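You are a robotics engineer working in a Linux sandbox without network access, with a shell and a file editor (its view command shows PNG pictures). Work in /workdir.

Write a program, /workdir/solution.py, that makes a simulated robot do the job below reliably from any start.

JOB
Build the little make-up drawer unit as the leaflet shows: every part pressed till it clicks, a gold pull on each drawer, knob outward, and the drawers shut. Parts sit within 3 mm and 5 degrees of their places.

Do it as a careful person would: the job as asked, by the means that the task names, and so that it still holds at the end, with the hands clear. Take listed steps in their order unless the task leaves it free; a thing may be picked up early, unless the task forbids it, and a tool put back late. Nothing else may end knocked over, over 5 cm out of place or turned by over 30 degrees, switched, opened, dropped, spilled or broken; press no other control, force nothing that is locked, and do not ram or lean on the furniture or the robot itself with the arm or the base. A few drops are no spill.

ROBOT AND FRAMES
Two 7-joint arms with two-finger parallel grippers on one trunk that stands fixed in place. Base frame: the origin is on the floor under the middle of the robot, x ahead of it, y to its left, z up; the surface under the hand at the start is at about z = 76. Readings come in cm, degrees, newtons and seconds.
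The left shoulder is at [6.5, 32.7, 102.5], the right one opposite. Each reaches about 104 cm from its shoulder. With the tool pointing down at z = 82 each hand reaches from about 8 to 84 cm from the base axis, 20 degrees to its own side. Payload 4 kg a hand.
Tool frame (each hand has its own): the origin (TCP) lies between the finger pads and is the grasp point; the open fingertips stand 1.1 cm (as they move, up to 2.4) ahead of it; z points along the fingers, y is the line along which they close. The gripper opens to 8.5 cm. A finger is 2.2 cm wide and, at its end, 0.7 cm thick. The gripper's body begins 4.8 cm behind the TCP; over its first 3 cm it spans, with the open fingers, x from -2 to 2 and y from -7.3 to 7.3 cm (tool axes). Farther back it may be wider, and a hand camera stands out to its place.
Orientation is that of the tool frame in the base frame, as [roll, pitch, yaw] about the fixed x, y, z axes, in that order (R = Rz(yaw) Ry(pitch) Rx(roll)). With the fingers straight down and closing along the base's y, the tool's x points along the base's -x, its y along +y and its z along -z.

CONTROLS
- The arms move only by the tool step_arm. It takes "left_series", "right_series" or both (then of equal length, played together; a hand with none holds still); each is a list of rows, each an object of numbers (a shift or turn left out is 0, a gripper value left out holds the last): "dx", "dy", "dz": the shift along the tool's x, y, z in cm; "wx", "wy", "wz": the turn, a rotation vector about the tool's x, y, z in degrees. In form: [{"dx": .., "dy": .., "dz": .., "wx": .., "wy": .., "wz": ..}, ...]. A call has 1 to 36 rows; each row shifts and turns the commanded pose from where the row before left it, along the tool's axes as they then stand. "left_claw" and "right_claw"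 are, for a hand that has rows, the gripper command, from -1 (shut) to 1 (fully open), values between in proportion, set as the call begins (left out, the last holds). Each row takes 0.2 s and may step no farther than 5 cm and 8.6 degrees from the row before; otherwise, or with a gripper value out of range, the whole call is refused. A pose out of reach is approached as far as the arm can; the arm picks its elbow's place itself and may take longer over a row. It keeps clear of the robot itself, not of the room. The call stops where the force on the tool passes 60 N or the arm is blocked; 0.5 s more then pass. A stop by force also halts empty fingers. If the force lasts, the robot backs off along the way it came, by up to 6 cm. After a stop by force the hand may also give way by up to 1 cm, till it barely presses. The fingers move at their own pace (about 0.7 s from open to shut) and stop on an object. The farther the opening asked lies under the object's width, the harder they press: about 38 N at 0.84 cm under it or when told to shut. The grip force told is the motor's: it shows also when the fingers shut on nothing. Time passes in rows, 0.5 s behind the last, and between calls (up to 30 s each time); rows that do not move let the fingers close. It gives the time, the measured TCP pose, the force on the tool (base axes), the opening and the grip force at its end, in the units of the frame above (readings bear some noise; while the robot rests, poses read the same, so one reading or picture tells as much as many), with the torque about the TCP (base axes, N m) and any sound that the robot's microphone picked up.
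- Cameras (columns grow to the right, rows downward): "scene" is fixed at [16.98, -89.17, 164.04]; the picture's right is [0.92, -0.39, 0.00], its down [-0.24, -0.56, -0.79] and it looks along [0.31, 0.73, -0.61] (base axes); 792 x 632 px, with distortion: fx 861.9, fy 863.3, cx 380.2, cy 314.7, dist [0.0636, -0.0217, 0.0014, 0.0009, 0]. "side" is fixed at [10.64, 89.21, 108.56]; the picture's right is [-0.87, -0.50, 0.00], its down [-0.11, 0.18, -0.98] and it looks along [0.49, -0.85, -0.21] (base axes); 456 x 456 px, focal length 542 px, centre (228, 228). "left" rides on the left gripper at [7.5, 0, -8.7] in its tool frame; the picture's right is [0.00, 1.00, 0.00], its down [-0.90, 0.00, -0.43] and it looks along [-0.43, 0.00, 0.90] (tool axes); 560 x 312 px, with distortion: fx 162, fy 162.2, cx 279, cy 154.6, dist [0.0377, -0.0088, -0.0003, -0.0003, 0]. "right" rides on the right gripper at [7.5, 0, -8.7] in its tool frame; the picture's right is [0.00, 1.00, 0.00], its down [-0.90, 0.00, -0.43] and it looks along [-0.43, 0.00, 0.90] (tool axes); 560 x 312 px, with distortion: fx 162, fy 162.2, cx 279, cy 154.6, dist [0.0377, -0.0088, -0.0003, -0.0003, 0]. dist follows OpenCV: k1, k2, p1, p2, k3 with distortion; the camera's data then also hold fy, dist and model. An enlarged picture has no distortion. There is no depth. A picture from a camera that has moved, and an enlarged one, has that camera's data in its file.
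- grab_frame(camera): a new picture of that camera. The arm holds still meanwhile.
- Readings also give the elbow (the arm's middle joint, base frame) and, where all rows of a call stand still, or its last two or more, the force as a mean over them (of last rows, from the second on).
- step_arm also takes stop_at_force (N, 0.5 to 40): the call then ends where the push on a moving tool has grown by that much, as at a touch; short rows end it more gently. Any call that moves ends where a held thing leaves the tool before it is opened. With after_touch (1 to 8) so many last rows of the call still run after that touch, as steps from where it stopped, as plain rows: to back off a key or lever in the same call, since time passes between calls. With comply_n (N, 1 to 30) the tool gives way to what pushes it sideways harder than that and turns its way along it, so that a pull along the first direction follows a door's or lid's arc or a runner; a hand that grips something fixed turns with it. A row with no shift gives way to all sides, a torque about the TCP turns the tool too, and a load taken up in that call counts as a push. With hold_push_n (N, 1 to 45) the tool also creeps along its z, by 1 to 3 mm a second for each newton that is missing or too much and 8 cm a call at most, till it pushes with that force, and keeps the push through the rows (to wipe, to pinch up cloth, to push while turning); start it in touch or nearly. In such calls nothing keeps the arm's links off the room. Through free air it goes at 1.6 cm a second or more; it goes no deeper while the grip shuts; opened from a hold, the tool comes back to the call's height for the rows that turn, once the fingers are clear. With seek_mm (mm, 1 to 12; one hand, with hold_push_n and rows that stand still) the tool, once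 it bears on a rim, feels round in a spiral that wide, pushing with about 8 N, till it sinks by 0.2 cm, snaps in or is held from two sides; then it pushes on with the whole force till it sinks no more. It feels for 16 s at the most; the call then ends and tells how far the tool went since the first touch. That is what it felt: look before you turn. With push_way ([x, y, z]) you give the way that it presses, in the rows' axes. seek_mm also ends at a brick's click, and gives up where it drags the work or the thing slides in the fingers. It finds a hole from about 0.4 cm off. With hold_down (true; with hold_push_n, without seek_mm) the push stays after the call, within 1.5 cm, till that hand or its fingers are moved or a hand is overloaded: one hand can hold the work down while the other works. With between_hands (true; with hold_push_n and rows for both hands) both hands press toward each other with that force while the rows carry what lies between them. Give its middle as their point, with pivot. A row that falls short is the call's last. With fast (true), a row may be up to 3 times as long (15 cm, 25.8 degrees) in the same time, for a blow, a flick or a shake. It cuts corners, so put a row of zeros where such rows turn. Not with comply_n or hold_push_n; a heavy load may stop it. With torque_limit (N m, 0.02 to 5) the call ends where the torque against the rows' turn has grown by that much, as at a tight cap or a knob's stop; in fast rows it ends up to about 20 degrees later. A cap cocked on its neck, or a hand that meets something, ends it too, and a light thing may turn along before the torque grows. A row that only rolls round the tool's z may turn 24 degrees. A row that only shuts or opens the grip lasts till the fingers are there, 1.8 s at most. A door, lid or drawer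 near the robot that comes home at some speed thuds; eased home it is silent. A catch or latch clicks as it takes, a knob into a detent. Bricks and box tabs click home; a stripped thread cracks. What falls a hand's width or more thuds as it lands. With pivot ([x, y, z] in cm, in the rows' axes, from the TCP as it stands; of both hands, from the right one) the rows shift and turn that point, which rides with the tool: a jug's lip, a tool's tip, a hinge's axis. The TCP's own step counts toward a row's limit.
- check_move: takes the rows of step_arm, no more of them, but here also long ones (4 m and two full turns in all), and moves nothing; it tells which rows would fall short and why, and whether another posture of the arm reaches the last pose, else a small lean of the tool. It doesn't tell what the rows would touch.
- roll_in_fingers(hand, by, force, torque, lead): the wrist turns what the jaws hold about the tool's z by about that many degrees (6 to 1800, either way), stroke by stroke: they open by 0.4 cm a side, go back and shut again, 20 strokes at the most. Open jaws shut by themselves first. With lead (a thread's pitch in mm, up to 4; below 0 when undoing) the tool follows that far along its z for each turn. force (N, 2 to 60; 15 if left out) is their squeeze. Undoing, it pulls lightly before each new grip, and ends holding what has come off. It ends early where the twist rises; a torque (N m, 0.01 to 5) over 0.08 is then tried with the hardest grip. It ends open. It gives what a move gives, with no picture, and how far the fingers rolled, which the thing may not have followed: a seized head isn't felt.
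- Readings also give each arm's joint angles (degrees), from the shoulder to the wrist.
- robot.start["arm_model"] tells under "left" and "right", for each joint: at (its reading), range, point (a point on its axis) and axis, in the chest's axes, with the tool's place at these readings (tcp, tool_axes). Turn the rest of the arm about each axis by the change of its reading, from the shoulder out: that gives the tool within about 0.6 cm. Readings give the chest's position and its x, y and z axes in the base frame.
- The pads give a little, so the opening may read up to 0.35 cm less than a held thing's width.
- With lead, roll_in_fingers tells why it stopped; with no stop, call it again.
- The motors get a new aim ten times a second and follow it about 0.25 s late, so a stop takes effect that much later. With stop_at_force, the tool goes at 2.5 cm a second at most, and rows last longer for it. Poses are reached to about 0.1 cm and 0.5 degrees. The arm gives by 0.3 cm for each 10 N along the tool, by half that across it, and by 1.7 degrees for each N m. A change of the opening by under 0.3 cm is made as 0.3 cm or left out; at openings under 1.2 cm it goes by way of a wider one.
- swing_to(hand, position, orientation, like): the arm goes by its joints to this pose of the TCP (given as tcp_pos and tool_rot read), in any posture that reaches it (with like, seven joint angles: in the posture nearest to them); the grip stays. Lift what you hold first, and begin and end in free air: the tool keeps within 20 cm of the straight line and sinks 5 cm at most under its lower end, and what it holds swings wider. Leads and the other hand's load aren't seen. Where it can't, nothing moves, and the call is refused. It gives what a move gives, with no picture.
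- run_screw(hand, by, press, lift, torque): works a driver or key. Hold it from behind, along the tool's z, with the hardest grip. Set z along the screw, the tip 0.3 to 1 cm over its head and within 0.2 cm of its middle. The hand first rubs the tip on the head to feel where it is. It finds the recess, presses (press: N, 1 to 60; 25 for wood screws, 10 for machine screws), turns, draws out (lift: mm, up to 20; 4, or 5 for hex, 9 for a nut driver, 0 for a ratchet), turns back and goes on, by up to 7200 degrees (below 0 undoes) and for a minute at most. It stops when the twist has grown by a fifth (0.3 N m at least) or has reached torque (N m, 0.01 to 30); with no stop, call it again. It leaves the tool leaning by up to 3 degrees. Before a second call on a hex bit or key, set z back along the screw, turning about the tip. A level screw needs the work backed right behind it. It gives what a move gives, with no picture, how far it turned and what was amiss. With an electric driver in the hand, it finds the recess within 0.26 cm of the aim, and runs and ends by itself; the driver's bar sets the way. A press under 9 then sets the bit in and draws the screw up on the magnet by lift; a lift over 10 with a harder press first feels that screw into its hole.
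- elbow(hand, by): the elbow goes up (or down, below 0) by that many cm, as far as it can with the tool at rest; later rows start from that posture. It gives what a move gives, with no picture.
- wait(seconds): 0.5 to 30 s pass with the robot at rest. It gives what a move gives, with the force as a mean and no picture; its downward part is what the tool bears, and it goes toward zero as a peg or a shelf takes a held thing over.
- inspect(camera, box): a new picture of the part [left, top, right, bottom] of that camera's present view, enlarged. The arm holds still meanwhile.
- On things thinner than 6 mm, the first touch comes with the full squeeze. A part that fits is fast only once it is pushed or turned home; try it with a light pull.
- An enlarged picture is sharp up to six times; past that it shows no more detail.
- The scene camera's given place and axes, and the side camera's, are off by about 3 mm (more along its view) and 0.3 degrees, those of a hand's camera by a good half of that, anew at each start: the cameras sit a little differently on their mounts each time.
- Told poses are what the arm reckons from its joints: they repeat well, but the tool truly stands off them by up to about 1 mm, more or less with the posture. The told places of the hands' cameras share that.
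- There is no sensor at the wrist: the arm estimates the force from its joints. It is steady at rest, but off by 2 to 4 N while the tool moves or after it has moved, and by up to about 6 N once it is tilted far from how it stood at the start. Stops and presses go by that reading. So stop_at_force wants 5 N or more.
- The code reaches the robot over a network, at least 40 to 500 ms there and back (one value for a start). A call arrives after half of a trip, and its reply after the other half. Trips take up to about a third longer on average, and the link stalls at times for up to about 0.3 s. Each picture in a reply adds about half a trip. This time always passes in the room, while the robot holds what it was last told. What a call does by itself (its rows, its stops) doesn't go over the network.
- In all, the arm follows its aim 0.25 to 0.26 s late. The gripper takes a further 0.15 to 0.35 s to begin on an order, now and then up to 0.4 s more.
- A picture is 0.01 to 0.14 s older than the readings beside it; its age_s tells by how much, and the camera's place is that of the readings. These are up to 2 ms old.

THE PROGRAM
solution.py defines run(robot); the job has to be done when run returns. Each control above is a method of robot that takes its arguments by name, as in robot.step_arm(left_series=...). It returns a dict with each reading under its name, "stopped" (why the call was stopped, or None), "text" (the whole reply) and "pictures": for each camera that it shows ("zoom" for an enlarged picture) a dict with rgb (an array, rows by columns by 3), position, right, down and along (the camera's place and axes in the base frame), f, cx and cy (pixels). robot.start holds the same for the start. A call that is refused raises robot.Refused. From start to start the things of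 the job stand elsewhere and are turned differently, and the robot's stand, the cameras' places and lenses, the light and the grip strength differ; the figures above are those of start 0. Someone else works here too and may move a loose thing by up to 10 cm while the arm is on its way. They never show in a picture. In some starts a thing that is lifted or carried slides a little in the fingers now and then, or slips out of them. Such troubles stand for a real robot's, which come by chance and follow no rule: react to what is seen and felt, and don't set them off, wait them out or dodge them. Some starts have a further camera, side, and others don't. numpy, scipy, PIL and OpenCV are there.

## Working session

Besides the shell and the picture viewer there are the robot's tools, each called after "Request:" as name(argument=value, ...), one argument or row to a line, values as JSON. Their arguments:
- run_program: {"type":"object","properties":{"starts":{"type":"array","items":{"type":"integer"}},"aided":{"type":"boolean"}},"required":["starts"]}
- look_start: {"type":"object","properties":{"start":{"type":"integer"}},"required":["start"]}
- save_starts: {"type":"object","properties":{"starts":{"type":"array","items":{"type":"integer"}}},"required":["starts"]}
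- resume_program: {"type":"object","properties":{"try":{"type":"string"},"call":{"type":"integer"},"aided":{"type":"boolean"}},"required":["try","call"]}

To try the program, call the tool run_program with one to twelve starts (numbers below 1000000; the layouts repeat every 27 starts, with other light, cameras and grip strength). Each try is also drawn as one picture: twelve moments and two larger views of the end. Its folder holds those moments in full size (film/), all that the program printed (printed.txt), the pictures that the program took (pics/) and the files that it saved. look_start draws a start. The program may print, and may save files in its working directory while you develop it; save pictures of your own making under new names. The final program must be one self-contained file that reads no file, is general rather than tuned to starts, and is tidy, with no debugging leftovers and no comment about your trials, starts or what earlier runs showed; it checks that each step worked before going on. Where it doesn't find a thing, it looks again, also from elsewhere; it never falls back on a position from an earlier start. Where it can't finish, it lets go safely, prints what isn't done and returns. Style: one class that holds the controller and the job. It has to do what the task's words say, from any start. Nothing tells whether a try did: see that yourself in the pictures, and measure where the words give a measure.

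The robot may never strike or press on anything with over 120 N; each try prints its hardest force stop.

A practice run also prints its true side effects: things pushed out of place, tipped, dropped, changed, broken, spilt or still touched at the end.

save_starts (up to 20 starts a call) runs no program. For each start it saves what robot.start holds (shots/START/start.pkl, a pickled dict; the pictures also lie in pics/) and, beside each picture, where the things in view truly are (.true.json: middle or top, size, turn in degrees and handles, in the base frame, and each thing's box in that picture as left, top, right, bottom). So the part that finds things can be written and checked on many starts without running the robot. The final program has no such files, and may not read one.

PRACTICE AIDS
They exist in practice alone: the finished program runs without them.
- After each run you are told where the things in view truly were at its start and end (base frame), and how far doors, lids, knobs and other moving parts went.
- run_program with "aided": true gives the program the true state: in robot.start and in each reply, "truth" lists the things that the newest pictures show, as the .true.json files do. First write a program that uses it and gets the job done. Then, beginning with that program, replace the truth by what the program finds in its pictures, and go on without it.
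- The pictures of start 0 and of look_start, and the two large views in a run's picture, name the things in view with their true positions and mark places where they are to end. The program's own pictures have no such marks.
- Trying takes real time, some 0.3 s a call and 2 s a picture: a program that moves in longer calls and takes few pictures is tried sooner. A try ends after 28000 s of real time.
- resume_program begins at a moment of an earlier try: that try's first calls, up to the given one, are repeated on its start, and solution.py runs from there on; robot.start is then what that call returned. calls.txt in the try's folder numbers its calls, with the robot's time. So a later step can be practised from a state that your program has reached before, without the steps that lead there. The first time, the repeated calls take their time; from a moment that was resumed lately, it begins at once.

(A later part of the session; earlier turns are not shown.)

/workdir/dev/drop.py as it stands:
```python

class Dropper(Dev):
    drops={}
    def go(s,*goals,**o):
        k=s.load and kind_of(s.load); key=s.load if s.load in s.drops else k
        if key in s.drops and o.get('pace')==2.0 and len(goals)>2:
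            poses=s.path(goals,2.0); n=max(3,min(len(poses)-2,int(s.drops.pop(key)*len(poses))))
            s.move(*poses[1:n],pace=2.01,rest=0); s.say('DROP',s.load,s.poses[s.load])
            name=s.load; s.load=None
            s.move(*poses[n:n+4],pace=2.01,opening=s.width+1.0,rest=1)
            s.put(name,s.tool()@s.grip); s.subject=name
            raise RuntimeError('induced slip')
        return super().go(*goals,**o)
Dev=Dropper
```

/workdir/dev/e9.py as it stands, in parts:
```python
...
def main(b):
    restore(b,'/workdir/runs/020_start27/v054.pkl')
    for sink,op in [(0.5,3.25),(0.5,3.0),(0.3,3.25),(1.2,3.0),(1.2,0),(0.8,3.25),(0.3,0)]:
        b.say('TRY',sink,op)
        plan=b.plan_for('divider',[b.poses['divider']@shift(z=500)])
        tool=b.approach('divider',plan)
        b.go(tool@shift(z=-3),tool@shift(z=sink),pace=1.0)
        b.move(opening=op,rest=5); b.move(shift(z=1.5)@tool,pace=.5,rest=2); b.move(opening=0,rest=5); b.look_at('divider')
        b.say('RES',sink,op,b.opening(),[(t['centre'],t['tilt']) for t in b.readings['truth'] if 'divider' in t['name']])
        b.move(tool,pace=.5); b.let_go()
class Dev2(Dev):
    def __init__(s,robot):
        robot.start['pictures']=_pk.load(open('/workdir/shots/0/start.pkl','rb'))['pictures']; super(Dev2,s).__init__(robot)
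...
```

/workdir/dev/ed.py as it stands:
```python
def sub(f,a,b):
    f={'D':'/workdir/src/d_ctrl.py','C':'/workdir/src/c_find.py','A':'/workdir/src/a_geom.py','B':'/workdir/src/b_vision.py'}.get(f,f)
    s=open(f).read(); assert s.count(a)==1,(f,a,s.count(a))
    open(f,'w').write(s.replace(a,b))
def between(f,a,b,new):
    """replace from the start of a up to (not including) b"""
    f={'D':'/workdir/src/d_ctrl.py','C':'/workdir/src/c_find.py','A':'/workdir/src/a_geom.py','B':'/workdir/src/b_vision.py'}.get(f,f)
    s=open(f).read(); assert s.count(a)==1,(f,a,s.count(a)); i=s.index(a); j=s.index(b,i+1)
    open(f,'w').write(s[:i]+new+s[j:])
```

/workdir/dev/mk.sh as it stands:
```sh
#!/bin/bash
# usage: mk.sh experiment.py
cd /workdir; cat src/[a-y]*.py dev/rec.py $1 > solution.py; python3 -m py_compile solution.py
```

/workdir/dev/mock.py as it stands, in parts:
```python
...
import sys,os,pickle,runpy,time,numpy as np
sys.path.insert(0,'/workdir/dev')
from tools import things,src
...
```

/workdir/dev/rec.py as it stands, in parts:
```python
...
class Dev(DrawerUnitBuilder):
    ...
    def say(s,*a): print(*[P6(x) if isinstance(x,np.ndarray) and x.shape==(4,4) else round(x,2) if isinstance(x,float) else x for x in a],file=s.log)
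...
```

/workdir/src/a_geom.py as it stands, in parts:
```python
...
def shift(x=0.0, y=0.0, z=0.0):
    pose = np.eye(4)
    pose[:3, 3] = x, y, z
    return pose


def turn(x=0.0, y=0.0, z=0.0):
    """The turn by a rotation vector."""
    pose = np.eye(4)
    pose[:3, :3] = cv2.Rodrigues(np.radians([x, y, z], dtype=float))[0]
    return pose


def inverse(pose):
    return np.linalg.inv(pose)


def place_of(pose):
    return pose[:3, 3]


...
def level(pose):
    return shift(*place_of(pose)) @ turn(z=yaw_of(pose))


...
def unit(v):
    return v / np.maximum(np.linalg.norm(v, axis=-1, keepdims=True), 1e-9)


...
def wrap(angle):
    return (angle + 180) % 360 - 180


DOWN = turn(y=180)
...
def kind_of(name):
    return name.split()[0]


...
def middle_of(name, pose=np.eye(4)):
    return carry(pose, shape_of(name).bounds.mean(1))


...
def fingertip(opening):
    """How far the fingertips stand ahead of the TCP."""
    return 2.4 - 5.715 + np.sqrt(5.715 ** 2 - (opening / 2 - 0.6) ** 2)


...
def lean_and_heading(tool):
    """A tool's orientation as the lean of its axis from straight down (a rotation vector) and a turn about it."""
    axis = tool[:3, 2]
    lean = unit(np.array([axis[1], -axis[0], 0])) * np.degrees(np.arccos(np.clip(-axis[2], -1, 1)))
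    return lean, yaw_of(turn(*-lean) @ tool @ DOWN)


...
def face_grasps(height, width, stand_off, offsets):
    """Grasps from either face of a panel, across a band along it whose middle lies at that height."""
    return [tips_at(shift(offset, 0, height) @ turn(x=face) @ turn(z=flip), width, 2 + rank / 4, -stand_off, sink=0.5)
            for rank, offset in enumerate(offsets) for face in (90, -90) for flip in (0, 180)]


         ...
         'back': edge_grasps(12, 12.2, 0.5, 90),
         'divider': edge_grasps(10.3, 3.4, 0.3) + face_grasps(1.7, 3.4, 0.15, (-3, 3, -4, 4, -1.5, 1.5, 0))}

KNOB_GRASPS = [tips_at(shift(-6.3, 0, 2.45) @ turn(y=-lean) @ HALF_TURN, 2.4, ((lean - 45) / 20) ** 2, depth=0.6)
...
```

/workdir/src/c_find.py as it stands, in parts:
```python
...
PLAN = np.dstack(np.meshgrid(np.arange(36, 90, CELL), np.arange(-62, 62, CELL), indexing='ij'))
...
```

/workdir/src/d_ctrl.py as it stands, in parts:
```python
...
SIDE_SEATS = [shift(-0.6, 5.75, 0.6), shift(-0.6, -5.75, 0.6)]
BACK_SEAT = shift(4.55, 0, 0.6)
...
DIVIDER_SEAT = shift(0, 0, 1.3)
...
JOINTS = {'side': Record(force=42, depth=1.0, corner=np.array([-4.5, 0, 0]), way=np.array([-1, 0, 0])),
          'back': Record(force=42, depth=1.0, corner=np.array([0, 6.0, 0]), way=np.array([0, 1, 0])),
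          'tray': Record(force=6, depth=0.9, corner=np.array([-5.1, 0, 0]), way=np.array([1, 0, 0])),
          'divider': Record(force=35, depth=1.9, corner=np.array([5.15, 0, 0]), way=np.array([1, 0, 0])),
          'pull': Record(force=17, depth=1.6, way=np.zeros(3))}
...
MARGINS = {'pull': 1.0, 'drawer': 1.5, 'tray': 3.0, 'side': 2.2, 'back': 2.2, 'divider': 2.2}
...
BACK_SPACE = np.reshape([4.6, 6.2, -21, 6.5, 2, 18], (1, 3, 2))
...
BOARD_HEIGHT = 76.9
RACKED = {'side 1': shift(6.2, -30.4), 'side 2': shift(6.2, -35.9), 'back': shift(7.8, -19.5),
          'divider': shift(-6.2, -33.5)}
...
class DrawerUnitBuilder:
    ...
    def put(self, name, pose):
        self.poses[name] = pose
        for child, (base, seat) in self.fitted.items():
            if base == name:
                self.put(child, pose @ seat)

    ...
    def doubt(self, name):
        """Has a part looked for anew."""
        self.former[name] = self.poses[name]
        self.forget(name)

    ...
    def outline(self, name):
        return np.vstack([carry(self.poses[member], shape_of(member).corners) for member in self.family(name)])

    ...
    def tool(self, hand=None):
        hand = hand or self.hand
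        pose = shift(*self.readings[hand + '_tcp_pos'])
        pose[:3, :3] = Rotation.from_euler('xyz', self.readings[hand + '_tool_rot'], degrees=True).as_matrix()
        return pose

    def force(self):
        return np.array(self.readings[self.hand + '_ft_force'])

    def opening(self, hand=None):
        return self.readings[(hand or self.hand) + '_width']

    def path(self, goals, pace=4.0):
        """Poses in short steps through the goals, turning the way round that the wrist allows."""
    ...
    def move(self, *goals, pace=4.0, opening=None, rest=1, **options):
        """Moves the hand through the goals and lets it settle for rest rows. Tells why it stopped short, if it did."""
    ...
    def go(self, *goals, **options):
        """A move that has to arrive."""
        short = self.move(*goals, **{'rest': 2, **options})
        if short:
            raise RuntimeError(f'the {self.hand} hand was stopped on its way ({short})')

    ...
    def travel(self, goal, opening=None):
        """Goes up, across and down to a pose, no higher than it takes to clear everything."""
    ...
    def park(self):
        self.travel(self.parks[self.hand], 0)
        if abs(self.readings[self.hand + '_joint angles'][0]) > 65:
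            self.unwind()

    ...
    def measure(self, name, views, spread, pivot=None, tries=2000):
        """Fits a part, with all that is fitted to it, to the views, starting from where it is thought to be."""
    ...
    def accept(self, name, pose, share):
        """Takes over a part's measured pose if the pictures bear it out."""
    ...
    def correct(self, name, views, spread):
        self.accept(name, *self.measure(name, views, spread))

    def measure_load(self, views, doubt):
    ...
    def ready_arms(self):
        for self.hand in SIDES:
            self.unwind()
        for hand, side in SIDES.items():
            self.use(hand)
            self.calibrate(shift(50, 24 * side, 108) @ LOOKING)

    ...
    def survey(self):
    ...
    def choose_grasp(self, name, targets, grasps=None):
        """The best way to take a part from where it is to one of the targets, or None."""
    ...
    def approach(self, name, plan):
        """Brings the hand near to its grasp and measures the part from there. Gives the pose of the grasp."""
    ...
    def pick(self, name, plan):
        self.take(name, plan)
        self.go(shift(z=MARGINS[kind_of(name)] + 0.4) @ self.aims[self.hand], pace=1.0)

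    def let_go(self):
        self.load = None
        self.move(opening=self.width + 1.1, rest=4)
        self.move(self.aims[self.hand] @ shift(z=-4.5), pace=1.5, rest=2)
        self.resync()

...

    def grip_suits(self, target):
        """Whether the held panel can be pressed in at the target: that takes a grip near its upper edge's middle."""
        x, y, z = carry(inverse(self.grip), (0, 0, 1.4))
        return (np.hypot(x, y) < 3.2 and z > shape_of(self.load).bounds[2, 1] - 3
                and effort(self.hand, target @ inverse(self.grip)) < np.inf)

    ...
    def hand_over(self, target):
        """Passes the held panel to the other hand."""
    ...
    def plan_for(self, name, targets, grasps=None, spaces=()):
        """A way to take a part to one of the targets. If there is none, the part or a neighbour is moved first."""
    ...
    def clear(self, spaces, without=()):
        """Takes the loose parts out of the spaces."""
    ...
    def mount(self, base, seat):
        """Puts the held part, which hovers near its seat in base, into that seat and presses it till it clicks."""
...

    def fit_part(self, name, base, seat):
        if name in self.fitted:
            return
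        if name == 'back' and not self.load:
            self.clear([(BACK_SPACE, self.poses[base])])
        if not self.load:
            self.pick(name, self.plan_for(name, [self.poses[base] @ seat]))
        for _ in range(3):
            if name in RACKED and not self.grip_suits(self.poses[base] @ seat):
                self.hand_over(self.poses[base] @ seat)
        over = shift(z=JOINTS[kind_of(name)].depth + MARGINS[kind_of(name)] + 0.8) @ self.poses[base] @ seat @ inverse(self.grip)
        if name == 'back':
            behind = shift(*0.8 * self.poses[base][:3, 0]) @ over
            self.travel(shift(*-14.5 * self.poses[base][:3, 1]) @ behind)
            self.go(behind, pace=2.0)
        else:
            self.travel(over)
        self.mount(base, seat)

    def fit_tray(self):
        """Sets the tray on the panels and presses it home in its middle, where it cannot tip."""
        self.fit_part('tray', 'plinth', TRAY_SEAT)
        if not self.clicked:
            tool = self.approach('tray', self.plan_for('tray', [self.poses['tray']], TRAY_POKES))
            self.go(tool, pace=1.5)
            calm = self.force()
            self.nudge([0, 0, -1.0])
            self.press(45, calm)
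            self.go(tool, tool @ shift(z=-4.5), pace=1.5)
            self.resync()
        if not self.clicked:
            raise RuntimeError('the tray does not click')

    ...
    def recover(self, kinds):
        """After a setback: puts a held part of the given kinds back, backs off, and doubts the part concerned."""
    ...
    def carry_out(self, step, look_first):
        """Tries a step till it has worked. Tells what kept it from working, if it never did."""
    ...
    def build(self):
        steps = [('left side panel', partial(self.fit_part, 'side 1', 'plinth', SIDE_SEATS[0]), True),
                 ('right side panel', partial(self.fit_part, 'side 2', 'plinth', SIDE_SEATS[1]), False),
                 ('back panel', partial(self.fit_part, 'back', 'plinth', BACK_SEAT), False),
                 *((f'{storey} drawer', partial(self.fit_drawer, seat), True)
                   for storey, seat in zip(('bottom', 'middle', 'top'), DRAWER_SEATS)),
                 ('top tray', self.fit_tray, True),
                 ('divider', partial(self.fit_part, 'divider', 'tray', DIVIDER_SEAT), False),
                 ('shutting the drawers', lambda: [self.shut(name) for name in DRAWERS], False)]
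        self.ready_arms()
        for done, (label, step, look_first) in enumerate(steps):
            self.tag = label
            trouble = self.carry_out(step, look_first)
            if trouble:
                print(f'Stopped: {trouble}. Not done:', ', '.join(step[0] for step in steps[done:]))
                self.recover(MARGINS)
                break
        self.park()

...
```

```bash
cd /workdir && grep -vE 'view|^PLAN' runs/021_start27/log.txt | sed -E 's/ q=\[.*\]//; s/ t=[0-9.]+//' | cut -c1-150 | awk '/^TRY/{n=0} {n++} n<=7 && n!=2|| /^RES/'
```

```text
TRY 0.5 3.25
measure divider 1 [ 0.16 -0.18 -0.1  -0.02 -0.19 -0.96] 0.8428571
  #3 l n=8  p=[56.02, 2.26, 78.92] r=[179.9, -0.2, -2.7] F=[0.5, -0.4, 4.5] w=5.25  
  #4 l n=5 {'left_claw': -0.23529411764705888} p=[56.12, 2.21, 79.21] r=[179.8, -0.1, -2.7] F=[-0.6, -0.7, 7.2] w=3.39  
  #5 l n=6  p=[56.01, 2.28, 80.76] r=[179.6, 0.0, -2.7] F=[0.6, 0.2, 2.1] w=3.39  
  #6 l n=5 {'left_claw': -1.0} p=[56.01, 2.28, 80.76] r=[179.6, 0.0, -2.7] F=[0.5, 0.1, 2.1] w=3.39  
RES 0.5 3.25 3.39 [([53.1, 2.4, 78.6], 90)]
TRY 0.5 3.0
measure divider 1 [ 0.03 -0.02  0.14 -0.05  0.18  0.66] 0.9211626
  #13 l n=8  p=[56.03, 2.4, 79.08] r=[-180.0, 0.2, -2.6] F=[-2.1, 3.4, 7.6] w=4.51  
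  #14 l n=5 {'left_claw': -0.2941176470588235} p=[56.13, 2.36, 79.31] r=[179.9, 0.0, -2.5] F=[-1.3, -0.2, 9.4] w=3.28  
  #15 l n=6  p=[55.98, 2.42, 80.01] r=[179.8, 0.5, -2.6] F=[0.4, -0.8, 1.0] w=3.17 stopped in row 3 (left hand): the held thing left the tool; the com
  #16 l n=5 {'left_claw': -1.0} p=[55.99, 2.43, 80.0] r=[179.8, 0.6, -2.6] F=[0.3, -0.5, 1.1] w=0.0  
RES 0.5 3.0 0.0 [([53.1, 2.5, 77.0], 90)]
TRY 0.3 3.25
measure divider 1 [-0.14  0.04  0.04 -0.02  0.21  0.2 ] 1.0
  #23 l n=8  p=[50.23, 2.73, 79.06] r=[179.9, 0.4, -2.6] F=[0.5, -0.1, 2.5] w=4.51  
  #24 l n=5 {'left_claw': -0.23529411764705888} p=[50.26, 2.7, 79.29] r=[179.7, 0.6, -2.5] F=[-0.8, 1.2, 5.3] w=3.33  
  #25 l n=6  p=[50.22, 2.71, 80.88] r=[179.8, 0.7, -2.5] F=[0.0, -1.6, 0.2] w=3.2  
  #26 l n=5 {'left_claw': -1.0} p=[50.22, 2.71, 80.88] r=[179.8, 0.7, -2.5] F=[0.1, -1.5, 0.1] w=0.0  
RES 0.3 3.25 0.0 [([53.2, 2.5, 77.0], 90)]
TRY 1.2 3.0
measure divider 1 [-0.02 -0.02  0.09 -0.01  0.02  0.01] 1.0
  #33 l n=9  p=[50.24, 2.71, 79.04] r=[-179.9, 0.3, -2.5] F=[-3.3, 1.4, 16.8] w=4.61  
  #34 l n=5 {'left_claw': -0.2941176470588235} p=[50.35, 2.93, 79.2] r=[-180.0, 0.0, -2.2] F=[-4.5, 4.0, 21.3] w=3.39  
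  #35 l n=8  p=[50.32, 2.78, 80.12] r=[179.7, 0.8, -2.3] F=[0.5, 0.7, 1.2] w=2.72 stopped in row 5 (left hand): the held thing left the tool; the comm
  #36 l n=5 {'left_claw': -1.0} p=[50.29, 2.77, 80.11] r=[179.8, 0.8, -2.4] F=[0.3, 0.1, 1.3] w=0.0  
RES 1.2 3.0 0.0 [([53.3, 2.8, 77.0], 90)]
TRY 1.2 0
measure divider 1 [-0.06  0.46  0.21 -0.12 -0.27  0.65] 0.7962963
  #43 l n=9  p=[50.37, 3.07, 79.06] r=[-179.9, 0.9, -2.8] F=[-0.2, 0.6, 8.1] w=4.51  
  #44 l n=5 {'left_claw': -1.0} p=[50.52, 3.0, 79.57] r=[180.0, 0.2, -2.8] F=[0.9, 1.1, 2.2] w=0.0 stopped in row 1 (left hand): the held thing left t
  #45 l n=6  p=[50.41, 3.05, 80.65] r=[179.9, 0.9, -2.8] F=[-0.1, -0.2, 1.3] w=0.0 stopped in row 3 (left hand): the held thing left the tool; the com
  #46 l n=5 {'left_claw': -1.0} p=[50.43, 3.05, 80.64] r=[179.9, 0.9, -2.8] F=[0.1, -0.1, 1.3] w=0.0  
RES 1.2 0 0.0 [([53.3, 2.7, 77.0], 90)]
TRY 0.8 3.25
measure divider 1 [ 0.08 -0.44  0.    0.09 -0.11 -1.59] 0.8428571
  #53 l n=8  p=[56.13, 2.76, 78.92] r=[-180.0, -0.3, -2.8] F=[-1.6, 0.2, 9.6] w=5.28  
  #54 l n=5 {'left_claw': -0.23529411764705888} p=[56.37, 2.63, 79.45] r=[179.9, -0.6, -2.8] F=[0.1, 0.2, -0.2] w=3.23 stopped in row 4 (left hand): t
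  #55 l n=5  p=[56.26, 2.74, 80.9] r=[179.9, -0.6, -2.8] F=[-1.0, -1.0, -0.3] w=3.23  
  #56 l n=5 {'left_claw': -1.0} p=[56.26, 2.75, 80.89] r=[179.9, -0.6, -2.8] F=[-1.1, -1.1, -0.5] w=0.0  
RES 0.8 3.25 0.0 [([53.3, 2.8, 77.0], 90)]
TRY 0.3 0
measure divider 1 [-0.09 -0.03  0.01 -0.05  0.01  0.81] 0.8400691
  #63 l n=8  p=[56.32, 2.71, 79.06] r=[179.9, 0.1, -2.8] F=[-0.8, 1.0, 1.7] w=4.48  
  #64 l n=5 {'left_claw': -1.0} p=[56.5, 2.73, 79.54] r=[179.5, 0.0, -2.7] F=[1.2, 1.4, 9.3] w=0.0  
  #65 l n=6  p=[56.38, 2.78, 80.41] r=[179.6, 0.3, -2.7] F=[0.1, -1.4, 0.5] w=0.0 stopped in row 4 (left hand): the held thing left the tool; the comm
  #66 l n=5 {'left_claw': -1.0} p=[56.36, 2.77, 80.43] r=[179.6, 0.3, -2.7] F=[-0.8, -0.3, 0.7] w=0.0  
RES 0.3 0 0.0 [([53.4, 2.8, 77.0], 90)]
```

```bash
cd /workdir && python3 - <<'E'
s=open('dev/e9.py').read()
a=s.index("    for sink,op in"); b=s.index("class Dev2")
s=s[:a]+'''    def flat():
        p=b.poses['divider']; c=middle_of('divider',p); x=unit(p[:3,0]*(1,1,0)); y=np.array([0,0,np.sign(p[2,1])]); q=np.eye(4); q[:3,:3]=np.array([x,y,np.cross(x,y)]).T
        b.poses['divider']=shift(c[0],c[1],77.05)@q@shift(z=-1.7)
    for rep in range(3):
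      for off,play,dz,op in [(3,.9,-.15,3.25),(3,.9,0.03,3.25),(3,.4,0.03,3.25),(0,.9,-.15,3.25),(0,.4,0.03,3.25),(3,.4,-.4,3.25),(3,.4,-.15,3.33),(3,.4,.03,0)]:
        flat(); G=[g for g in face_grasps(1.7,3.4,0.15,(off,))]
        plan=b.choose_grasp('divider',[b.poses['divider']],G); plan.play=play
        try: b.approach('divider',plan)
        except RuntimeError:
            b.doubt('divider'); b.survey(); continue
        flat(); tool=b.poses['divider']@plan.grasp.pose
        goal=shift(z=-0.3+dz)@tool
        b.go(tool@shift(z=-3),goal,pace=.7,rest=3); z0=b.tool()[2,3]; f0=b.force()[2]
        b.move(opening=op,rest=5); z1=b.tool()[2,3]; w1=b.opening(); f1=b.force()[2]; r=b.readings['left_tool_rot']
        b.move(shift(z=.6)@tool,pace=.3,rest=2); w2=b.opening(); b.move(opening=0,rest=5)
        b.say('RES',off,play,dz,op,'| z',round(goal[2,3],2),z0,z1,'F',f0,f1,'w',w1,w2,b.opening(),r[:2])
        b.move(shift(z=-.2*(b.opening()>3))@tool,pace=.5); b.let_go()
'''+s[b:]
open('dev/e9.py','w').write(s)
E
bash dev/mk.sh dev/e9.py
```

```text
(no output)
```

Request:
resume_program(
  try="020_start27",
  call=144,
  aided=true,
)

```text
start 27: the program ran to its end; ended at 647 s after 216 calls; force stops 0; side effects: none; picture: runs/022_start27/film.png
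truly, at the start (base frame, cm): pink drawer middle [55.1, 25.5, 78.4], turned -90.0 degrees; pink drawer middle [67.9, 25.5, 78.4], turned -90.0 degrees; pink drawer middle [64.8, 41.0, 78.4], turned 30.0 degrees; ribbed side panel middle [67.7, -22.4, 83.0], turned -90.0 degrees; ribbed side panel middle [67.7, -27.9, 83.0], turned -90.0 degrees; plain back panel middle [69.3, -11.5, 83.0], turned -90.0 degrees; cream top tray middle [56.1, -11.5, 79.5], turned -90.0 degrees; divider middle [55.3, -25.5, 78.6], turned -90.0 degrees; gold drawer pull middle [50.3, 40.0, 77.7], turned 37.0 degrees; gold drawer pull middle [58.6, 14.6, 77.7], turned -105.0 degrees; gold drawer pull middle [54.5, 39.0, 77.7], turned 76.0 degrees; drawer kit board middle [61.5, 8.0, 77.2], turned -90.0 degrees; cream plinth middle [67.6, 8.0, 77.7], turned -90.0 degrees
truly, at the end (base frame, cm): pink drawer middle [55.1, 25.5, 78.4], turned -90.0 degrees; pink drawer middle [67.9, 25.5, 78.4], turned -90.0 degrees; pink drawer middle [64.8, 41.0, 78.4], turned 30.0 degrees; ribbed side panel middle [66.8, 13.7, 83.6], turned -89.0 degrees; ribbed side panel middle [67.7, -28.0, 83.0], turned -90.0 degrees; plain back panel middle [69.5, -11.5, 83.0], turned -90.0 degrees; cream top tray middle [56.1, -11.5, 79.5], turned -90.0 degrees; divider middle [53.2, 3.5, 77.0], turned -176.0 degrees; gold drawer pull middle [50.3, 40.0, 77.7], turned 37.0 degrees; gold drawer pull middle [58.6, 14.6, 77.7], turned -105.0 degrees; gold drawer pull middle [54.5, 39.0, 77.7], turned 76.0 degrees; drawer kit board middle [61.5, 8.0, 77.2], turned -90.0 degrees; cream plinth middle [67.5, 8.0, 77.7], turned -89.0 degrees; drawer kit leaflet middle [84.3, 8.0, 89.3], turned -90.0 degrees
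```

```bash
cd /workdir && grep -E '^RES|Error' runs/022_start27/log.txt | sort -s -k2,5 | cut -c1-150
```

```text
RES 0 0.4 0.03 3.25 | z 79.22 79.3 79.34 F 0.5 2.4 w 3.33 3.28 0.0 [179.9, 0.1]
RES 0 0.4 0.03 3.25 | z 79.22 79.17 79.29 F 1.0 3.7 w 3.36 3.28 0.0 [180.0, -0.2]
RES 0 0.4 0.03 3.25 | z 79.22 79.23 79.31 F 1.2 1.9 w 3.33 3.28 0.0 [180.0, -0.1]
RES 0 0.9 -0.15 3.25 | z 79.04 79.13 79.28 F 1.6 3.4 w 3.36 3.28 0.0 [180.0, 0.1]
RES 0 0.9 -0.15 3.25 | z 79.04 79.04 79.47 F 1.2 2.9 w 3.33 3.33 0.0 [180.0, -0.2]
RES 0 0.9 -0.15 3.25 | z 79.04 79.05 79.29 F -0.3 3.1 w 3.36 3.28 0.0 [179.9, -0.1]
RES 3 0.4 -0.15 3.33 | z 79.04 79.12 79.2 F 1.3 3.0 w 3.39 3.39 0.0 [180.0, -0.1]
RES 3 0.4 -0.15 3.33 | z 79.04 79.11 79.26 F 5.0 4.2 w 3.36 3.2 0.0 [179.9, -0.1]
RES 3 0.4 -0.15 3.33 | z 79.04 79.12 79.28 F 1.2 3.0 w 3.36 3.28 0.0 [179.8, -0.3]
RES 3 0.4 -0.4 3.25 | z 78.79 79.1 79.5 F 7.3 -0.2 w 3.28 3.28 0.0 [-179.8, 0.0]
RES 3 0.4 -0.4 3.25 | z 78.79 79.08 79.46 F 6.5 5.8 w 3.01 3.23 0.0 [179.9, -0.2]
RES 3 0.4 -0.4 3.25 | z 78.79 79.09 79.45 F 8.6 1.8 w 3.28 3.28 0.0 [179.9, -0.1]
RES 3 0.4 0.03 0 | z 79.22 79.23 79.53 F 0.5 5.6 w 0.0 0.0 0.0 [180.0, -0.2]
RES 3 0.4 0.03 0 | z 79.22 79.19 79.53 F 1.9 7.0 w 0.0 0.0 0.0 [179.9, -0.3]
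RES 3 0.4 0.03 0 | z 79.22 79.27 79.54 F 0.4 5.5 w 0.0 0.0 0.0 [179.9, -0.3]
RES 3 0.4 0.03 3.25 | z 79.22 79.27 79.32 F 1.7 2.7 w 3.33 3.28 0.0 [179.9, 0.2]
RES 3 0.4 0.03 3.25 | z 79.22 79.3 79.35 F 0.8 2.1 w 3.33 3.28 0.0 [-180.0, -0.1]
RES 3 0.4 0.03 3.25 | z 79.22 79.23 79.32 F -1.2 3.9 w 3.33 3.28 0.0 [-179.9, 0.1]
RES 3 0.9 -0.15 3.25 | z 79.04 79.06 79.25 F 2.0 5.2 w 3.36 3.2 0.0 [179.9, 0.2]
RES 3 0.9 -0.15 3.25 | z 79.04 79.03 79.56 F 1.0 1.1 w 3.23 3.23 0.0 [179.9, -0.2]
RES 3 0.9 -0.15 3.25 | z 79.04 79.03 79.37 F 0.3 2.5 w 3.33 3.28 0.0 [-179.9, -0.2]
RES 3 0.9 0.03 3.25 | z 79.22 79.22 79.31 F 0.8 2.6 w 3.33 3.28 0.0 [179.9, 0.2]
RES 3 0.9 0.03 3.25 | z 79.22 79.25 79.3 F 1.3 3.9 w 3.33 3.28 0.0 [179.9, 0.0]
RES 3 0.9 0.03 3.25 | z 79.22 79.15 79.43 F 2.1 6.7 w 3.12 3.28 0.0 [180.0, -0.3]
```

```bash
cd /workdir && cat > /tmp/p.py <<'E'
import sys; sys.path.insert(0,'/workdir/dev')
from ed import *
sub('A',"""face_grasps(1.7, 3.4, 0.15, (-3, 3, -4, 4, -1.5, 1.5, 0))}
""","""face_grasps(1.7, 3.4, -0.3, (-3, 3, -4, 4, -1.5, 1.5, 0))}
DIVIDER_DRAGS = face_grasps(1.7, 3.4, 0.3, (0, -1.5, 1.5, -3, 3, -4, 4))
""")
sub('D','''        self.accept(name, *self.measure(name, views, spread))
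''','''        self.accept(name, *self.measure(name, views, spread, shift(*place_of(self.poses[name]))))
''')
between('D','    def fit_part(','    def fit_tray(','''    def fit_part(self, name, base, seat):
        if name in self.fitted:
            return
        if not self.load:
            self.pick(name, self.plan_for(name, [self.poses[base] @ seat]))
        target, kind = self.poses[base] @ seat, kind_of(name)
        for _ in range(3):
            if name in RACKED and not self.grip_suits(target):
                self.hand_over(target)
        over = shift(z=JOINTS[kind].depth + MARGINS[kind] + 0.8) @ target @ inverse(self.grip)
        if name == 'back':
            behind = shift(*0.8 * target[:3, 0]) @ over
            self.travel(shift(*-14.5 * target[:3, 1]) @ behind)
            self.go(behind, pace=2.0)
        else:
            self.travel(over)
        self.mount(base, seat)

    def fit_back(self):
        if not self.load:
            self.clear([(BACK_SPACE, self.poses['plinth'])])
        self.fit_part('back', 'plinth', BACK_SEAT)

    def fit_divider(self):
        if np.abs(self.outline('divider')[:, 2] - BOARD_HEIGHT - 0.15).max() < 0.6:
            self.drag_to_edge('divider')
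        self.fit_part('divider', 'tray', DIVIDER_SEAT)

''')
sub('D',"partial(self.fit_part, 'back', 'plinth', BACK_SEAT)","self.fit_back")
sub('D',"partial(self.fit_part, 'divider', 'tray', DIVIDER_SEAT)","self.fit_divider")
sub('D','''    def grip_suits(''','''    def drag_to_edge(self, name):
        """Drags a thin part that lies flat till one end juts out over the board's front edge, where it can be pinched."""
        board, pose = self.poses['board'], self.poses[name]
        x, y, _ = middle_of(name, inverse(board) @ pose)
        heading = wrap(2 * np.degrees(np.arctan2(pose[1, 0], pose[0, 0]))) / 2
        target = board @ shift(-11.2, np.clip(y, -25, 25)) @ turn(z=-heading) @ shift(-x, -y) @ inverse(board) @ pose
        plan = self.choose_grasp(name, [target], DIVIDER_DRAGS)
        if plan:
            tool = self.approach(name, plan)
            height = board[2, 3] + fingertip(self.width) - 0.1
            tool = shift(*tool[:2, 3], height) @ turn(z=lean_and_heading(tool)[1]) @ DOWN
            self.go(tool @ shift(z=-3), tool, pace=1.0)
            self.move(opening=self.width - 0.1, rest=5)
            self.go(level(target @ inverse(self.poses[name]) @ tool @ DOWN) @ DOWN, pace=1.0)
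            self.let_go()
            self.put(name, target)

    def grip_suits(''')
sub('D','''            self.go(level(target @ inverse(self.poses[name]) @ tool @ DOWN) @ DOWN, pace=1.0)
            self.let_go()
            self.put(name, target)
''','''            self.go(target @ inverse(pose) @ tool, pace=1.0)
            self.let_go()
            self.put(name, target @ inverse(pose) @ self.poses[name])
''')
E
python3 /tmp/p.py; cat > dev/e8.py <<'E'
def main(b):
    rng=np.random.default_rng(int(abs(b.readings['right_tcp_pos'][0]*1000+b.readings['left_tcp_pos'][1]*100+b.robot.start['pictures']['left']['f']*1e3)))
    b.tag='cal'; b.ready_arms(); b.tag='survey'; b.survey()
    which=rng.choice(2)
    b.drops={('side 1','side 2')[which]:rng.uniform(.1,.9),'divider':rng.uniform(.2,.9),'tray':rng.uniform(.2,.9)}
    for n,step in [('side 1',partial(b.fit_part,'side 1','plinth',SIDE_SEATS[0])),('side 2',partial(b.fit_part,'side 2','plinth',SIDE_SEATS[1])),('back',b.fit_back),('tray',b.fit_tray),('divider',b.fit_divider)]:
        b.tag=n; t=b.carry_out(step,False); b.say('RESULT',n,t)
        if t: b.recover(MARGINS); break
    b.park(); b.say('DONE')
E
cat dev/drop.py dev/e8.py > /tmp/e.py; bash dev/mk.sh /tmp/e.py
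cat > dev/drops.sh <<'E'
#!/bin/bash
for d in /workdir/runs/$1_start*; do echo "== ${d##*/}"; sed -n '/^DROP/,$p' $d/log.txt | grep -E '^(DROP|SETBACK|lost|examined|PLAN|MOUNTED|RESULT.* [^N]|Trace|[A-Za-z]+Error)' | sed -E 's/ +/ /g; s/^(examined [a-z]+ ?[0-9]?) \[[^]]*\]/\1/; s/^(PLAN [a-z]+ ?[0-9]? [a-z]+ [-0-9.]+).*/\1/; s/^(MOUNTED [a-z]+).*/\1/; s/\.[0-9]{2}([] ])/\1/g; s/(0\.[0-9]{2})[0-9]{3,}/\1/' | head -${2:-40} | tr '\n' '|' | sed 's/|DROP/\nDROP/g'; echo; done
E
```

```text
(no output)
```

Request:
run_program(
  starts=[29,32,34,37,38,39,40,41],
  aided=true,
)

```text
start 29: the program ran to its end; ended at 1123 s after 537 calls; force stops 0; side effects: none; picture: runs/023_start29/film.png
truly, at the start (base frame, cm): pink drawer middle [60.1, 10.5, 78.4], turned -90.0 degrees; pink drawer middle [72.9, 10.5, 78.4], turned -90.0 degrees; pink drawer middle [69.4, 28.0, 78.4], turned -118.0 degrees; ribbed side panel middle [72.7, -37.4, 83.0], turned -90.0 degrees; ribbed side panel middle [72.7, -42.9, 83.0], turned -90.0 degrees; plain back panel middle [74.3, -26.5, 83.0], turned -90.0 degrees; cream top tray middle [61.1, -26.5, 79.5], turned -90.0 degrees; divider middle [60.3, -40.5, 78.6], turned -90.0 degrees; gold drawer pull middle [55.2, 31.1, 77.7], turned 12.0 degrees; gold drawer pull middle [63.8, -2.2, 77.7], turned 68.0 degrees; gold drawer pull middle [57.3, -1.7, 77.7], turned 136.0 degrees; drawer kit board middle [66.5, -7.0, 77.2], turned -90.0 degrees; cream plinth middle [72.6, -7.0, 77.7], turned -90.0 degrees
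truly, at the end (base frame, cm): pink drawer middle [60.7, 11.1, 78.4], turned 1.0 degrees; pink drawer middle [60.7, -29.5, 78.4], turned 0.0 degrees; pink drawer middle [69.4, 28.0, 78.4], turned -118.0 degrees; ribbed side panel middle [72.1, -1.2, 83.6], turned -89.0 degrees; ribbed side panel middle [72.3, -12.7, 83.6], turned -89.0 degrees; plain back panel middle [77.3, -6.8, 83.6], turned -89.0 degrees; cream top tray middle [72.8, -6.9, 91.3], turned -89.0 degrees; divider middle [67.7, -17.3, 77.0], turned 2.0 degrees; gold drawer pull middle [55.2, 31.1, 77.7], turned 12.0 degrees; gold drawer pull middle [62.2, -1.0, 77.7], turned 45.0 degrees; gold drawer pull middle [62.1, 20.0, 77.7], turned -90.0 degrees

start 32: the program ran to its end; ended at 668 s after 379 calls; force stops 0; side effects: none; picture: runs/023_start32/film.png
truly, at the start (base frame, cm): pink drawer middle [56.6, 6.3, 78.4], turned 83.0 degrees; pink drawer middle [70.4, 13.9, 78.4], turned 11.0 degrees; pink drawer middle [69.8, 36.2, 78.4], turned 114.0 degrees; ribbed side panel middle [72.7, -32.4, 83.0], turned -90.0 degrees; ribbed side panel middle [72.7, -37.9, 83.0], turned -90.0 degrees; plain back panel middle [74.3, -21.5, 83.0], turned -90.0 degrees; cream top tray middle [60.9, -18.0, 79.5], turned 81.0 degrees; divider middle [60.3, -35.5, 78.6], turned -90.0 degrees; gold drawer pull middle [55.0, 30.1, 77.7], turned 104.0 degrees; gold drawer pull middle [61.2, 15.7, 77.7], turned -15.0 degrees; gold drawer pull middle [52.7, 37.1, 77.2], turned 103.0 degrees; drawer kit board middle [66.5, -2.0, 77.2], turned -90.0 degrees; cream plinth middle [72.6, -2.0, 77.7], turned -90.0 degrees
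truly, at the end (base frame, cm): pink drawer middle [56.6, 6.3, 78.4], turned 83.0 degrees; pink drawer middle [70.4, 13.9, 78.4], turned 11.0 degrees; pink drawer middle [69.8, 36.2, 78.4], turned 114.0 degrees; ribbed side panel middle [72.0, 3.9, 83.6], turned -91.0 degrees; ribbed side panel middle [71.9, -7.6, 83.6], turned -90.0 degrees; plain back panel middle [77.1, -1.9, 83.6], turned -91.0 degrees; cream top tray middle [72.5, -1.9, 91.3], turned -90.0 degrees; divider middle [72.5, -1.9, 91.8], turned 90.0 degrees; gold drawer pull middle [55.0, 30.1, 77.7], turned 104.0 degrees; gold drawer pull middle [61.3, 15.7, 77.7], turned -15.0 degrees; gold drawer pull middle [52.7, 37.1, 77.2], turned 102.0 degrees

start 34: the program ran to its end; ended at 723 s after 373 calls; force stops 0; side effects: none; picture: runs/023_start34/film.png
truly, at the start (base frame, cm): pink drawer middle [47.8, 14.0, 78.4], turned -5.0 degrees; pink drawer middle [62.9, 15.5, 78.4], turned -90.0 degrees; pink drawer middle [62.6, 34.8, 78.4], turned 63.0 degrees; ribbed side panel middle [62.7, -32.4, 83.0], turned -90.0 degrees; ribbed side panel middle [62.7, -37.9, 83.0], turned -90.0 degrees; plain back panel middle [64.3, -21.5, 83.0], turned -90.0 degrees; cream top tray middle [54.4, -21.1, 79.5], turned 167.0 degrees; divider middle [50.3, -35.5, 78.6], turned -90.0 degrees; gold drawer pull middle [44.6, 37.4, 77.7], turned 28.0 degrees; gold drawer pull middle [45.8, 29.6, 77.7], turned -28.0 degrees; gold drawer pull middle [49.6, 25.0, 77.7], turned 16.0 degrees; drawer kit board middle [56.5, -2.0, 77.2], turned -90.0 degrees; cream plinth middle [62.6, -2.0, 77.7], turned -90.0 degrees; drawer kit leaflet middle [79.3, -2.0, 89.3], turned -90.0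 degrees
truly, at the end (base frame, cm): pink drawer middle [47.8, 14.0, 78.4], turned -5.0 degrees; pink drawer middle [62.9, 15.5, 78.4], turned -90.0 degrees; pink drawer middle [62.6, 34.8, 78.4], turned 63.0 degrees; ribbed side panel middle [61.7, 4.1, 83.6], turned 91.0 degrees; ribbed side panel middle [62.0, -7.4, 83.6], turned -88.0 degrees; plain back panel middle [67.0, -1.5, 83.6], turned -89.0 degrees; cream top tray middle [62.4, -1.7, 91.3], turned -89.0 degrees; divider middle [62.4, -1.7, 91.8], turned 91.0 degrees; gold drawer pull middle [44.6, 37.4, 77.7], turned 28.0 degrees; gold drawer pull middle [45.8, 29.6, 77.7], turned -28.0 degrees; gold drawer pull middle [49.6, 25.0, 77.7], turned 16.0 degrees

start 37: the program ran to its end; ended at 658 s after 357 calls; force stops 0; side effects: none; picture: runs/023_start37/film.png
truly, at the start (base frame, cm): pink drawer middle [53.4, 18.9, 78.4], turned -169.0 degrees; pink drawer middle [67.9, 15.5, 78.4], turned -90.0 degrees; pink drawer middle [69.8, 37.0, 78.4], turned -16.0 degrees; ribbed side panel middle [67.7, -32.4, 83.0], turned -90.0 degrees; ribbed side panel middle [67.7, -37.9, 83.0], turned -90.0 degrees; plain back panel middle [69.3, -21.5, 83.0], turned -90.0 degrees; cream top tray middle [56.1, -21.5, 79.5], turned -90.0 degrees; divider middle [55.3, -35.5, 78.6], turned -90.0 degrees; gold drawer pull middle [51.6, 34.4, 77.7], turned -7.0 degrees; gold drawer pull middle [60.1, 30.0, 77.7], turned -21.0 degrees; gold drawer pull middle [57.1, 5.4, 77.7], turned 137.0 degrees; drawer kit board middle [61.5, -2.0, 77.2], turned -90.0 degrees; cream plinth middle [67.6, -2.0, 77.7], turned -90.0 degrees; drawer kit leaflet middle [84.3, -2.0, 89.3], turned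 -90.0 degrees
truly, at the end (base frame, cm): pink drawer middle [53.4, 18.9, 78.4], turned -169.0 degrees; pink drawer middle [67.9, 15.5, 78.4], turned -90.0 degrees; pink drawer middle [69.8, 37.0, 78.4], turned -16.0 degrees; ribbed side panel middle [66.8, 3.7, 83.6], turned -90.0 degrees; ribbed side panel middle [66.8, -7.8, 83.6], turned -90.0 degrees; plain back panel middle [72.0, -2.0, 83.6], turned -90.0 degrees; cream top tray middle [67.4, -2.1, 91.3], turned -90.0 degrees; divider middle [67.4, -2.1, 91.8], turned 90.0 degrees; gold drawer pull middle [51.6, 34.4, 77.7], turned -7.0 degrees; gold drawer pull middle [60.1, 30.0, 77.7], turned -21.0 degrees; gold drawer pull middle [57.1, 5.5, 77.7], turned 137.0 degrees

start 38: the program ran to its end; ended at 617 s after 340 calls; force stops 0; side effects: none; picture: runs/023_start38/film.png
truly, at the start (base frame, cm): pink drawer middle [51.9, 18.2, 78.4], turned 86.0 degrees; pink drawer middle [67.9, 15.5, 78.4], turned -90.0 degrees; pink drawer middle [58.3, 31.7, 78.4], turned 101.0 degrees; ribbed side panel middle [67.7, -32.4, 83.0], turned -90.0 degrees; ribbed side panel middle [67.7, -37.9, 83.0], turned -90.0 degrees; plain back panel middle [69.3, -21.5, 83.0], turned -90.0 degrees; cream top tray middle [58.9, -20.9, 79.5], turned -94.0 degrees; divider middle [55.3, -35.5, 78.6], turned -90.0 degrees; gold drawer pull middle [50.1, 27.9, 77.7], turned -8.0 degrees; gold drawer pull middle [67.5, 39.6, 77.2], turned 29.0 degrees; gold drawer pull middle [47.8, -2.3, 77.3], turned -18.0 degrees; drawer kit board middle [61.5, -2.0, 77.2], turned -90.0 degrees; cream plinth middle [67.6, -2.0, 77.7], turned -90.0 degrees
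truly, at the end (base frame, cm): pink drawer middle [51.9, 18.2, 78.4], turned 86.0 degrees; pink drawer middle [67.9, 15.5, 78.4], turned -90.0 degrees; pink drawer middle [58.3, 31.7, 78.4], turned 101.0 degrees; ribbed side panel middle [66.7, 4.1, 83.6], turned -89.0 degrees; ribbed side panel middle [66.9, -7.4, 83.6], turned -89.0 degrees; plain back panel middle [71.9, -1.6, 83.6], turned -89.0 degrees; cream top tray middle [67.4, -1.7, 91.3], turned -89.0 degrees; divider middle [67.4, -1.7, 91.8], turned 91.0 degrees; gold drawer pull middle [50.1, 27.9, 77.7], turned -8.0 degrees; gold drawer pull middle [67.5, 39.6, 77.2], turned 29.0 degrees; gold drawer pull middle [47.8, -2.3, 77.2], turned -17.0 degrees

start 39: the program ran to its end; ended at 719 s after 326 calls; force stops 0; side effects: mini side1 on the floor; picture: runs/023_start39/film.png
truly, at the start (base frame, cm): pink drawer middle [53.5, 15.0, 78.4], turned 177.0 degrees; pink drawer middle [67.9, 25.5, 78.4], turned -90.0 degrees; pink drawer middle [68.9, 42.8, 78.4], turned 93.0 degrees; ribbed side panel middle [67.7, -22.4, 83.0], turned -90.0 degrees; ribbed side panel middle [67.7, -27.9, 83.0], turned -90.0 degrees; plain back panel middle [69.3, -11.5, 83.0], turned -90.0 degrees; cream top tray middle [55.4, -15.9, 79.5], turned -95.0 degrees; divider middle [55.3, -25.5, 78.6], turned -90.0 degrees; gold drawer pull middle [49.5, 38.4, 77.7], turned -19.0 degrees; gold drawer pull middle [47.1, 29.2, 77.2], turned 110.0 degrees; gold drawer pull middle [58.7, 36.4, 77.7], turned 154.0 degrees; drawer kit board middle [61.5, 8.0, 77.2], turned -90.0 degrees; cream plinth middle [67.6, 8.0, 77.7], turned -90.0 degrees
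truly, at the end (base frame, cm): pink drawer middle [53.4, 15.1, 78.4], turned 178.0 degrees; pink drawer middle [67.9, 25.5, 78.4], turned -90.0 degrees; pink drawer middle [68.9, 42.8, 78.4], turned 93.0 degrees; ribbed side panel middle [66.8, 13.9, 83.6], turned -89.0 degrees; ribbed side panel middle [84.3, 10.9, 0.6], turned 123.0 degrees; plain back panel middle [69.4, -11.5, 83.0], turned -90.0 degrees; cream top tray middle [55.4, -15.9, 79.5], turned -95.0 degrees; divider middle [55.3, -25.5, 78.6], turned -90.0 degrees; gold drawer pull middle [49.5, 38.4, 77.7], turned -19.0 degrees; gold drawer pull middle [47.1, 29.2, 77.2], turned 110.0 degrees; gold drawer pull middle [58.7, 36.5, 77.7], turned 154.0 degrees

start 40: the program ran to its end; ended at 811 s after 330 calls; force stops 0; side effects: mini side0 on the floor; picture: runs/023_start40/film.png
truly, at the start (base frame, cm): pink drawer middle [47.3, 11.5, 78.4], turned 89.0 degrees; pink drawer middle [62.9, 15.5, 78.4], turned -90.0 degrees; pink drawer middle [60.8, 33.7, 78.4], turned -154.0 degrees; ribbed side panel middle [62.7, -32.4, 83.0], turned -90.0 degrees; ribbed side panel middle [62.7, -37.9, 83.0], turned -90.0 degrees; plain back panel middle [64.3, -21.5, 83.0], turned -90.0 degrees; cream top tray middle [50.1, -20.4, 79.5], turned -146.0 degrees; divider middle [50.3, -35.5, 78.6], turned -90.0 degrees; gold drawer pull middle [49.9, 35.2, 77.7], turned -90.0 degrees; gold drawer pull middle [43.0, -0.9, 77.2], turned 168.0 degrees; gold drawer pull middle [45.5, 24.9, 77.7], turned -26.0 degrees; drawer kit board middle [56.5, -2.0, 77.2], turned -90.0 degrees; cream plinth middle [62.6, -2.0, 77.7], turned -90.0 degrees; drawer kit leaflet middle [79.3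, -2.0, 89.3], turned -90.0 degrees
truly, at the end (base frame, cm): pink drawer middle [47.3, 11.5, 78.4], turned 89.0 degrees; pink drawer middle [62.9, 15.5, 78.4], turned -90.0 degrees; pink drawer middle [60.8, 33.7, 78.4], turned -154.0 degrees; ribbed side panel middle [-35.1, -45.4, 0.6], turned 178.0 degrees; ribbed side panel middle [62.7, -37.9, 83.0], turned -90.0 degrees; plain back panel middle [64.3, -21.5, 83.0], turned -90.0 degrees; cream top tray middle [50.1, -20.4, 79.5], turned -146.0 degrees; divider middle [50.3, -35.5, 78.6], turned -90.0 degrees; gold drawer pull middle [49.9, 35.2, 77.7], turned -90.0 degrees; gold drawer pull middle [43.0, -0.9, 77.2], turned 168.0 degrees; gold drawer pull middle [45.5, 24.9, 77.7], turned -26.0 degrees

start 41: the program ran to its end; ended at 1114 s after 473 calls; force stops 0; side effects: none; picture: runs/023_start41/film.png
truly, at the start (base frame, cm): pink drawer middle [53.5, -8.0, 78.4], turned 130.0 degrees; pink drawer middle [68.2, 4.1, 78.4], turned 84.0 degrees; pink drawer middle [67.9, 20.0, 78.4], turned -90.0 degrees; ribbed side panel middle [67.7, -42.4, 83.0], turned -90.0 degrees; ribbed side panel middle [67.7, -47.9, 83.0], turned -90.0 degrees; plain back panel middle [69.3, -31.5, 83.0], turned -90.0 degrees; cream top tray middle [55.8, -32.2, 79.5], turned 6.0 degrees; divider middle [55.3, -45.5, 78.6], turned -90.0 degrees; gold drawer pull middle [58.2, 14.3, 77.7], turned 114.0 degrees; gold drawer pull middle [53.9, 28.8, 77.4], turned -141.0 degrees; gold drawer pull middle [57.4, 2.9, 77.7], turned -49.0 degrees; drawer kit board middle [61.5, -12.0, 77.2], turned -90.0 degrees; cream plinth middle [67.6, -12.0, 77.7], turned -90.0 degrees
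truly, at the end (base frame, cm): pink drawer middle [55.6, -34.4, 78.4], turned 0.0 degrees; pink drawer middle [66.1, 6.1, 78.4], turned 0.0 degrees; pink drawer middle [67.9, 20.0, 78.4], turned -90.0 degrees; ribbed side panel middle [67.2, -6.2, 83.6], turned 90.0 degrees; ribbed side panel middle [67.2, -17.7, 83.6], turned -90.0 degrees; plain back panel middle [72.4, -11.9, 83.6], turned -90.0 degrees; cream top tray middle [67.8, -11.9, 91.3], turned -90.0 degrees; divider middle [63.2, -21.3, 77.0], turned 1.0 degrees; gold drawer pull middle [58.2, 14.4, 77.7], turned 114.0 degrees; gold drawer pull middle [53.9, 28.8, 77.4], turned -141.0 degrees; gold drawer pull middle [55.7, 3.1, 77.7], turned -90.0 degrees
```

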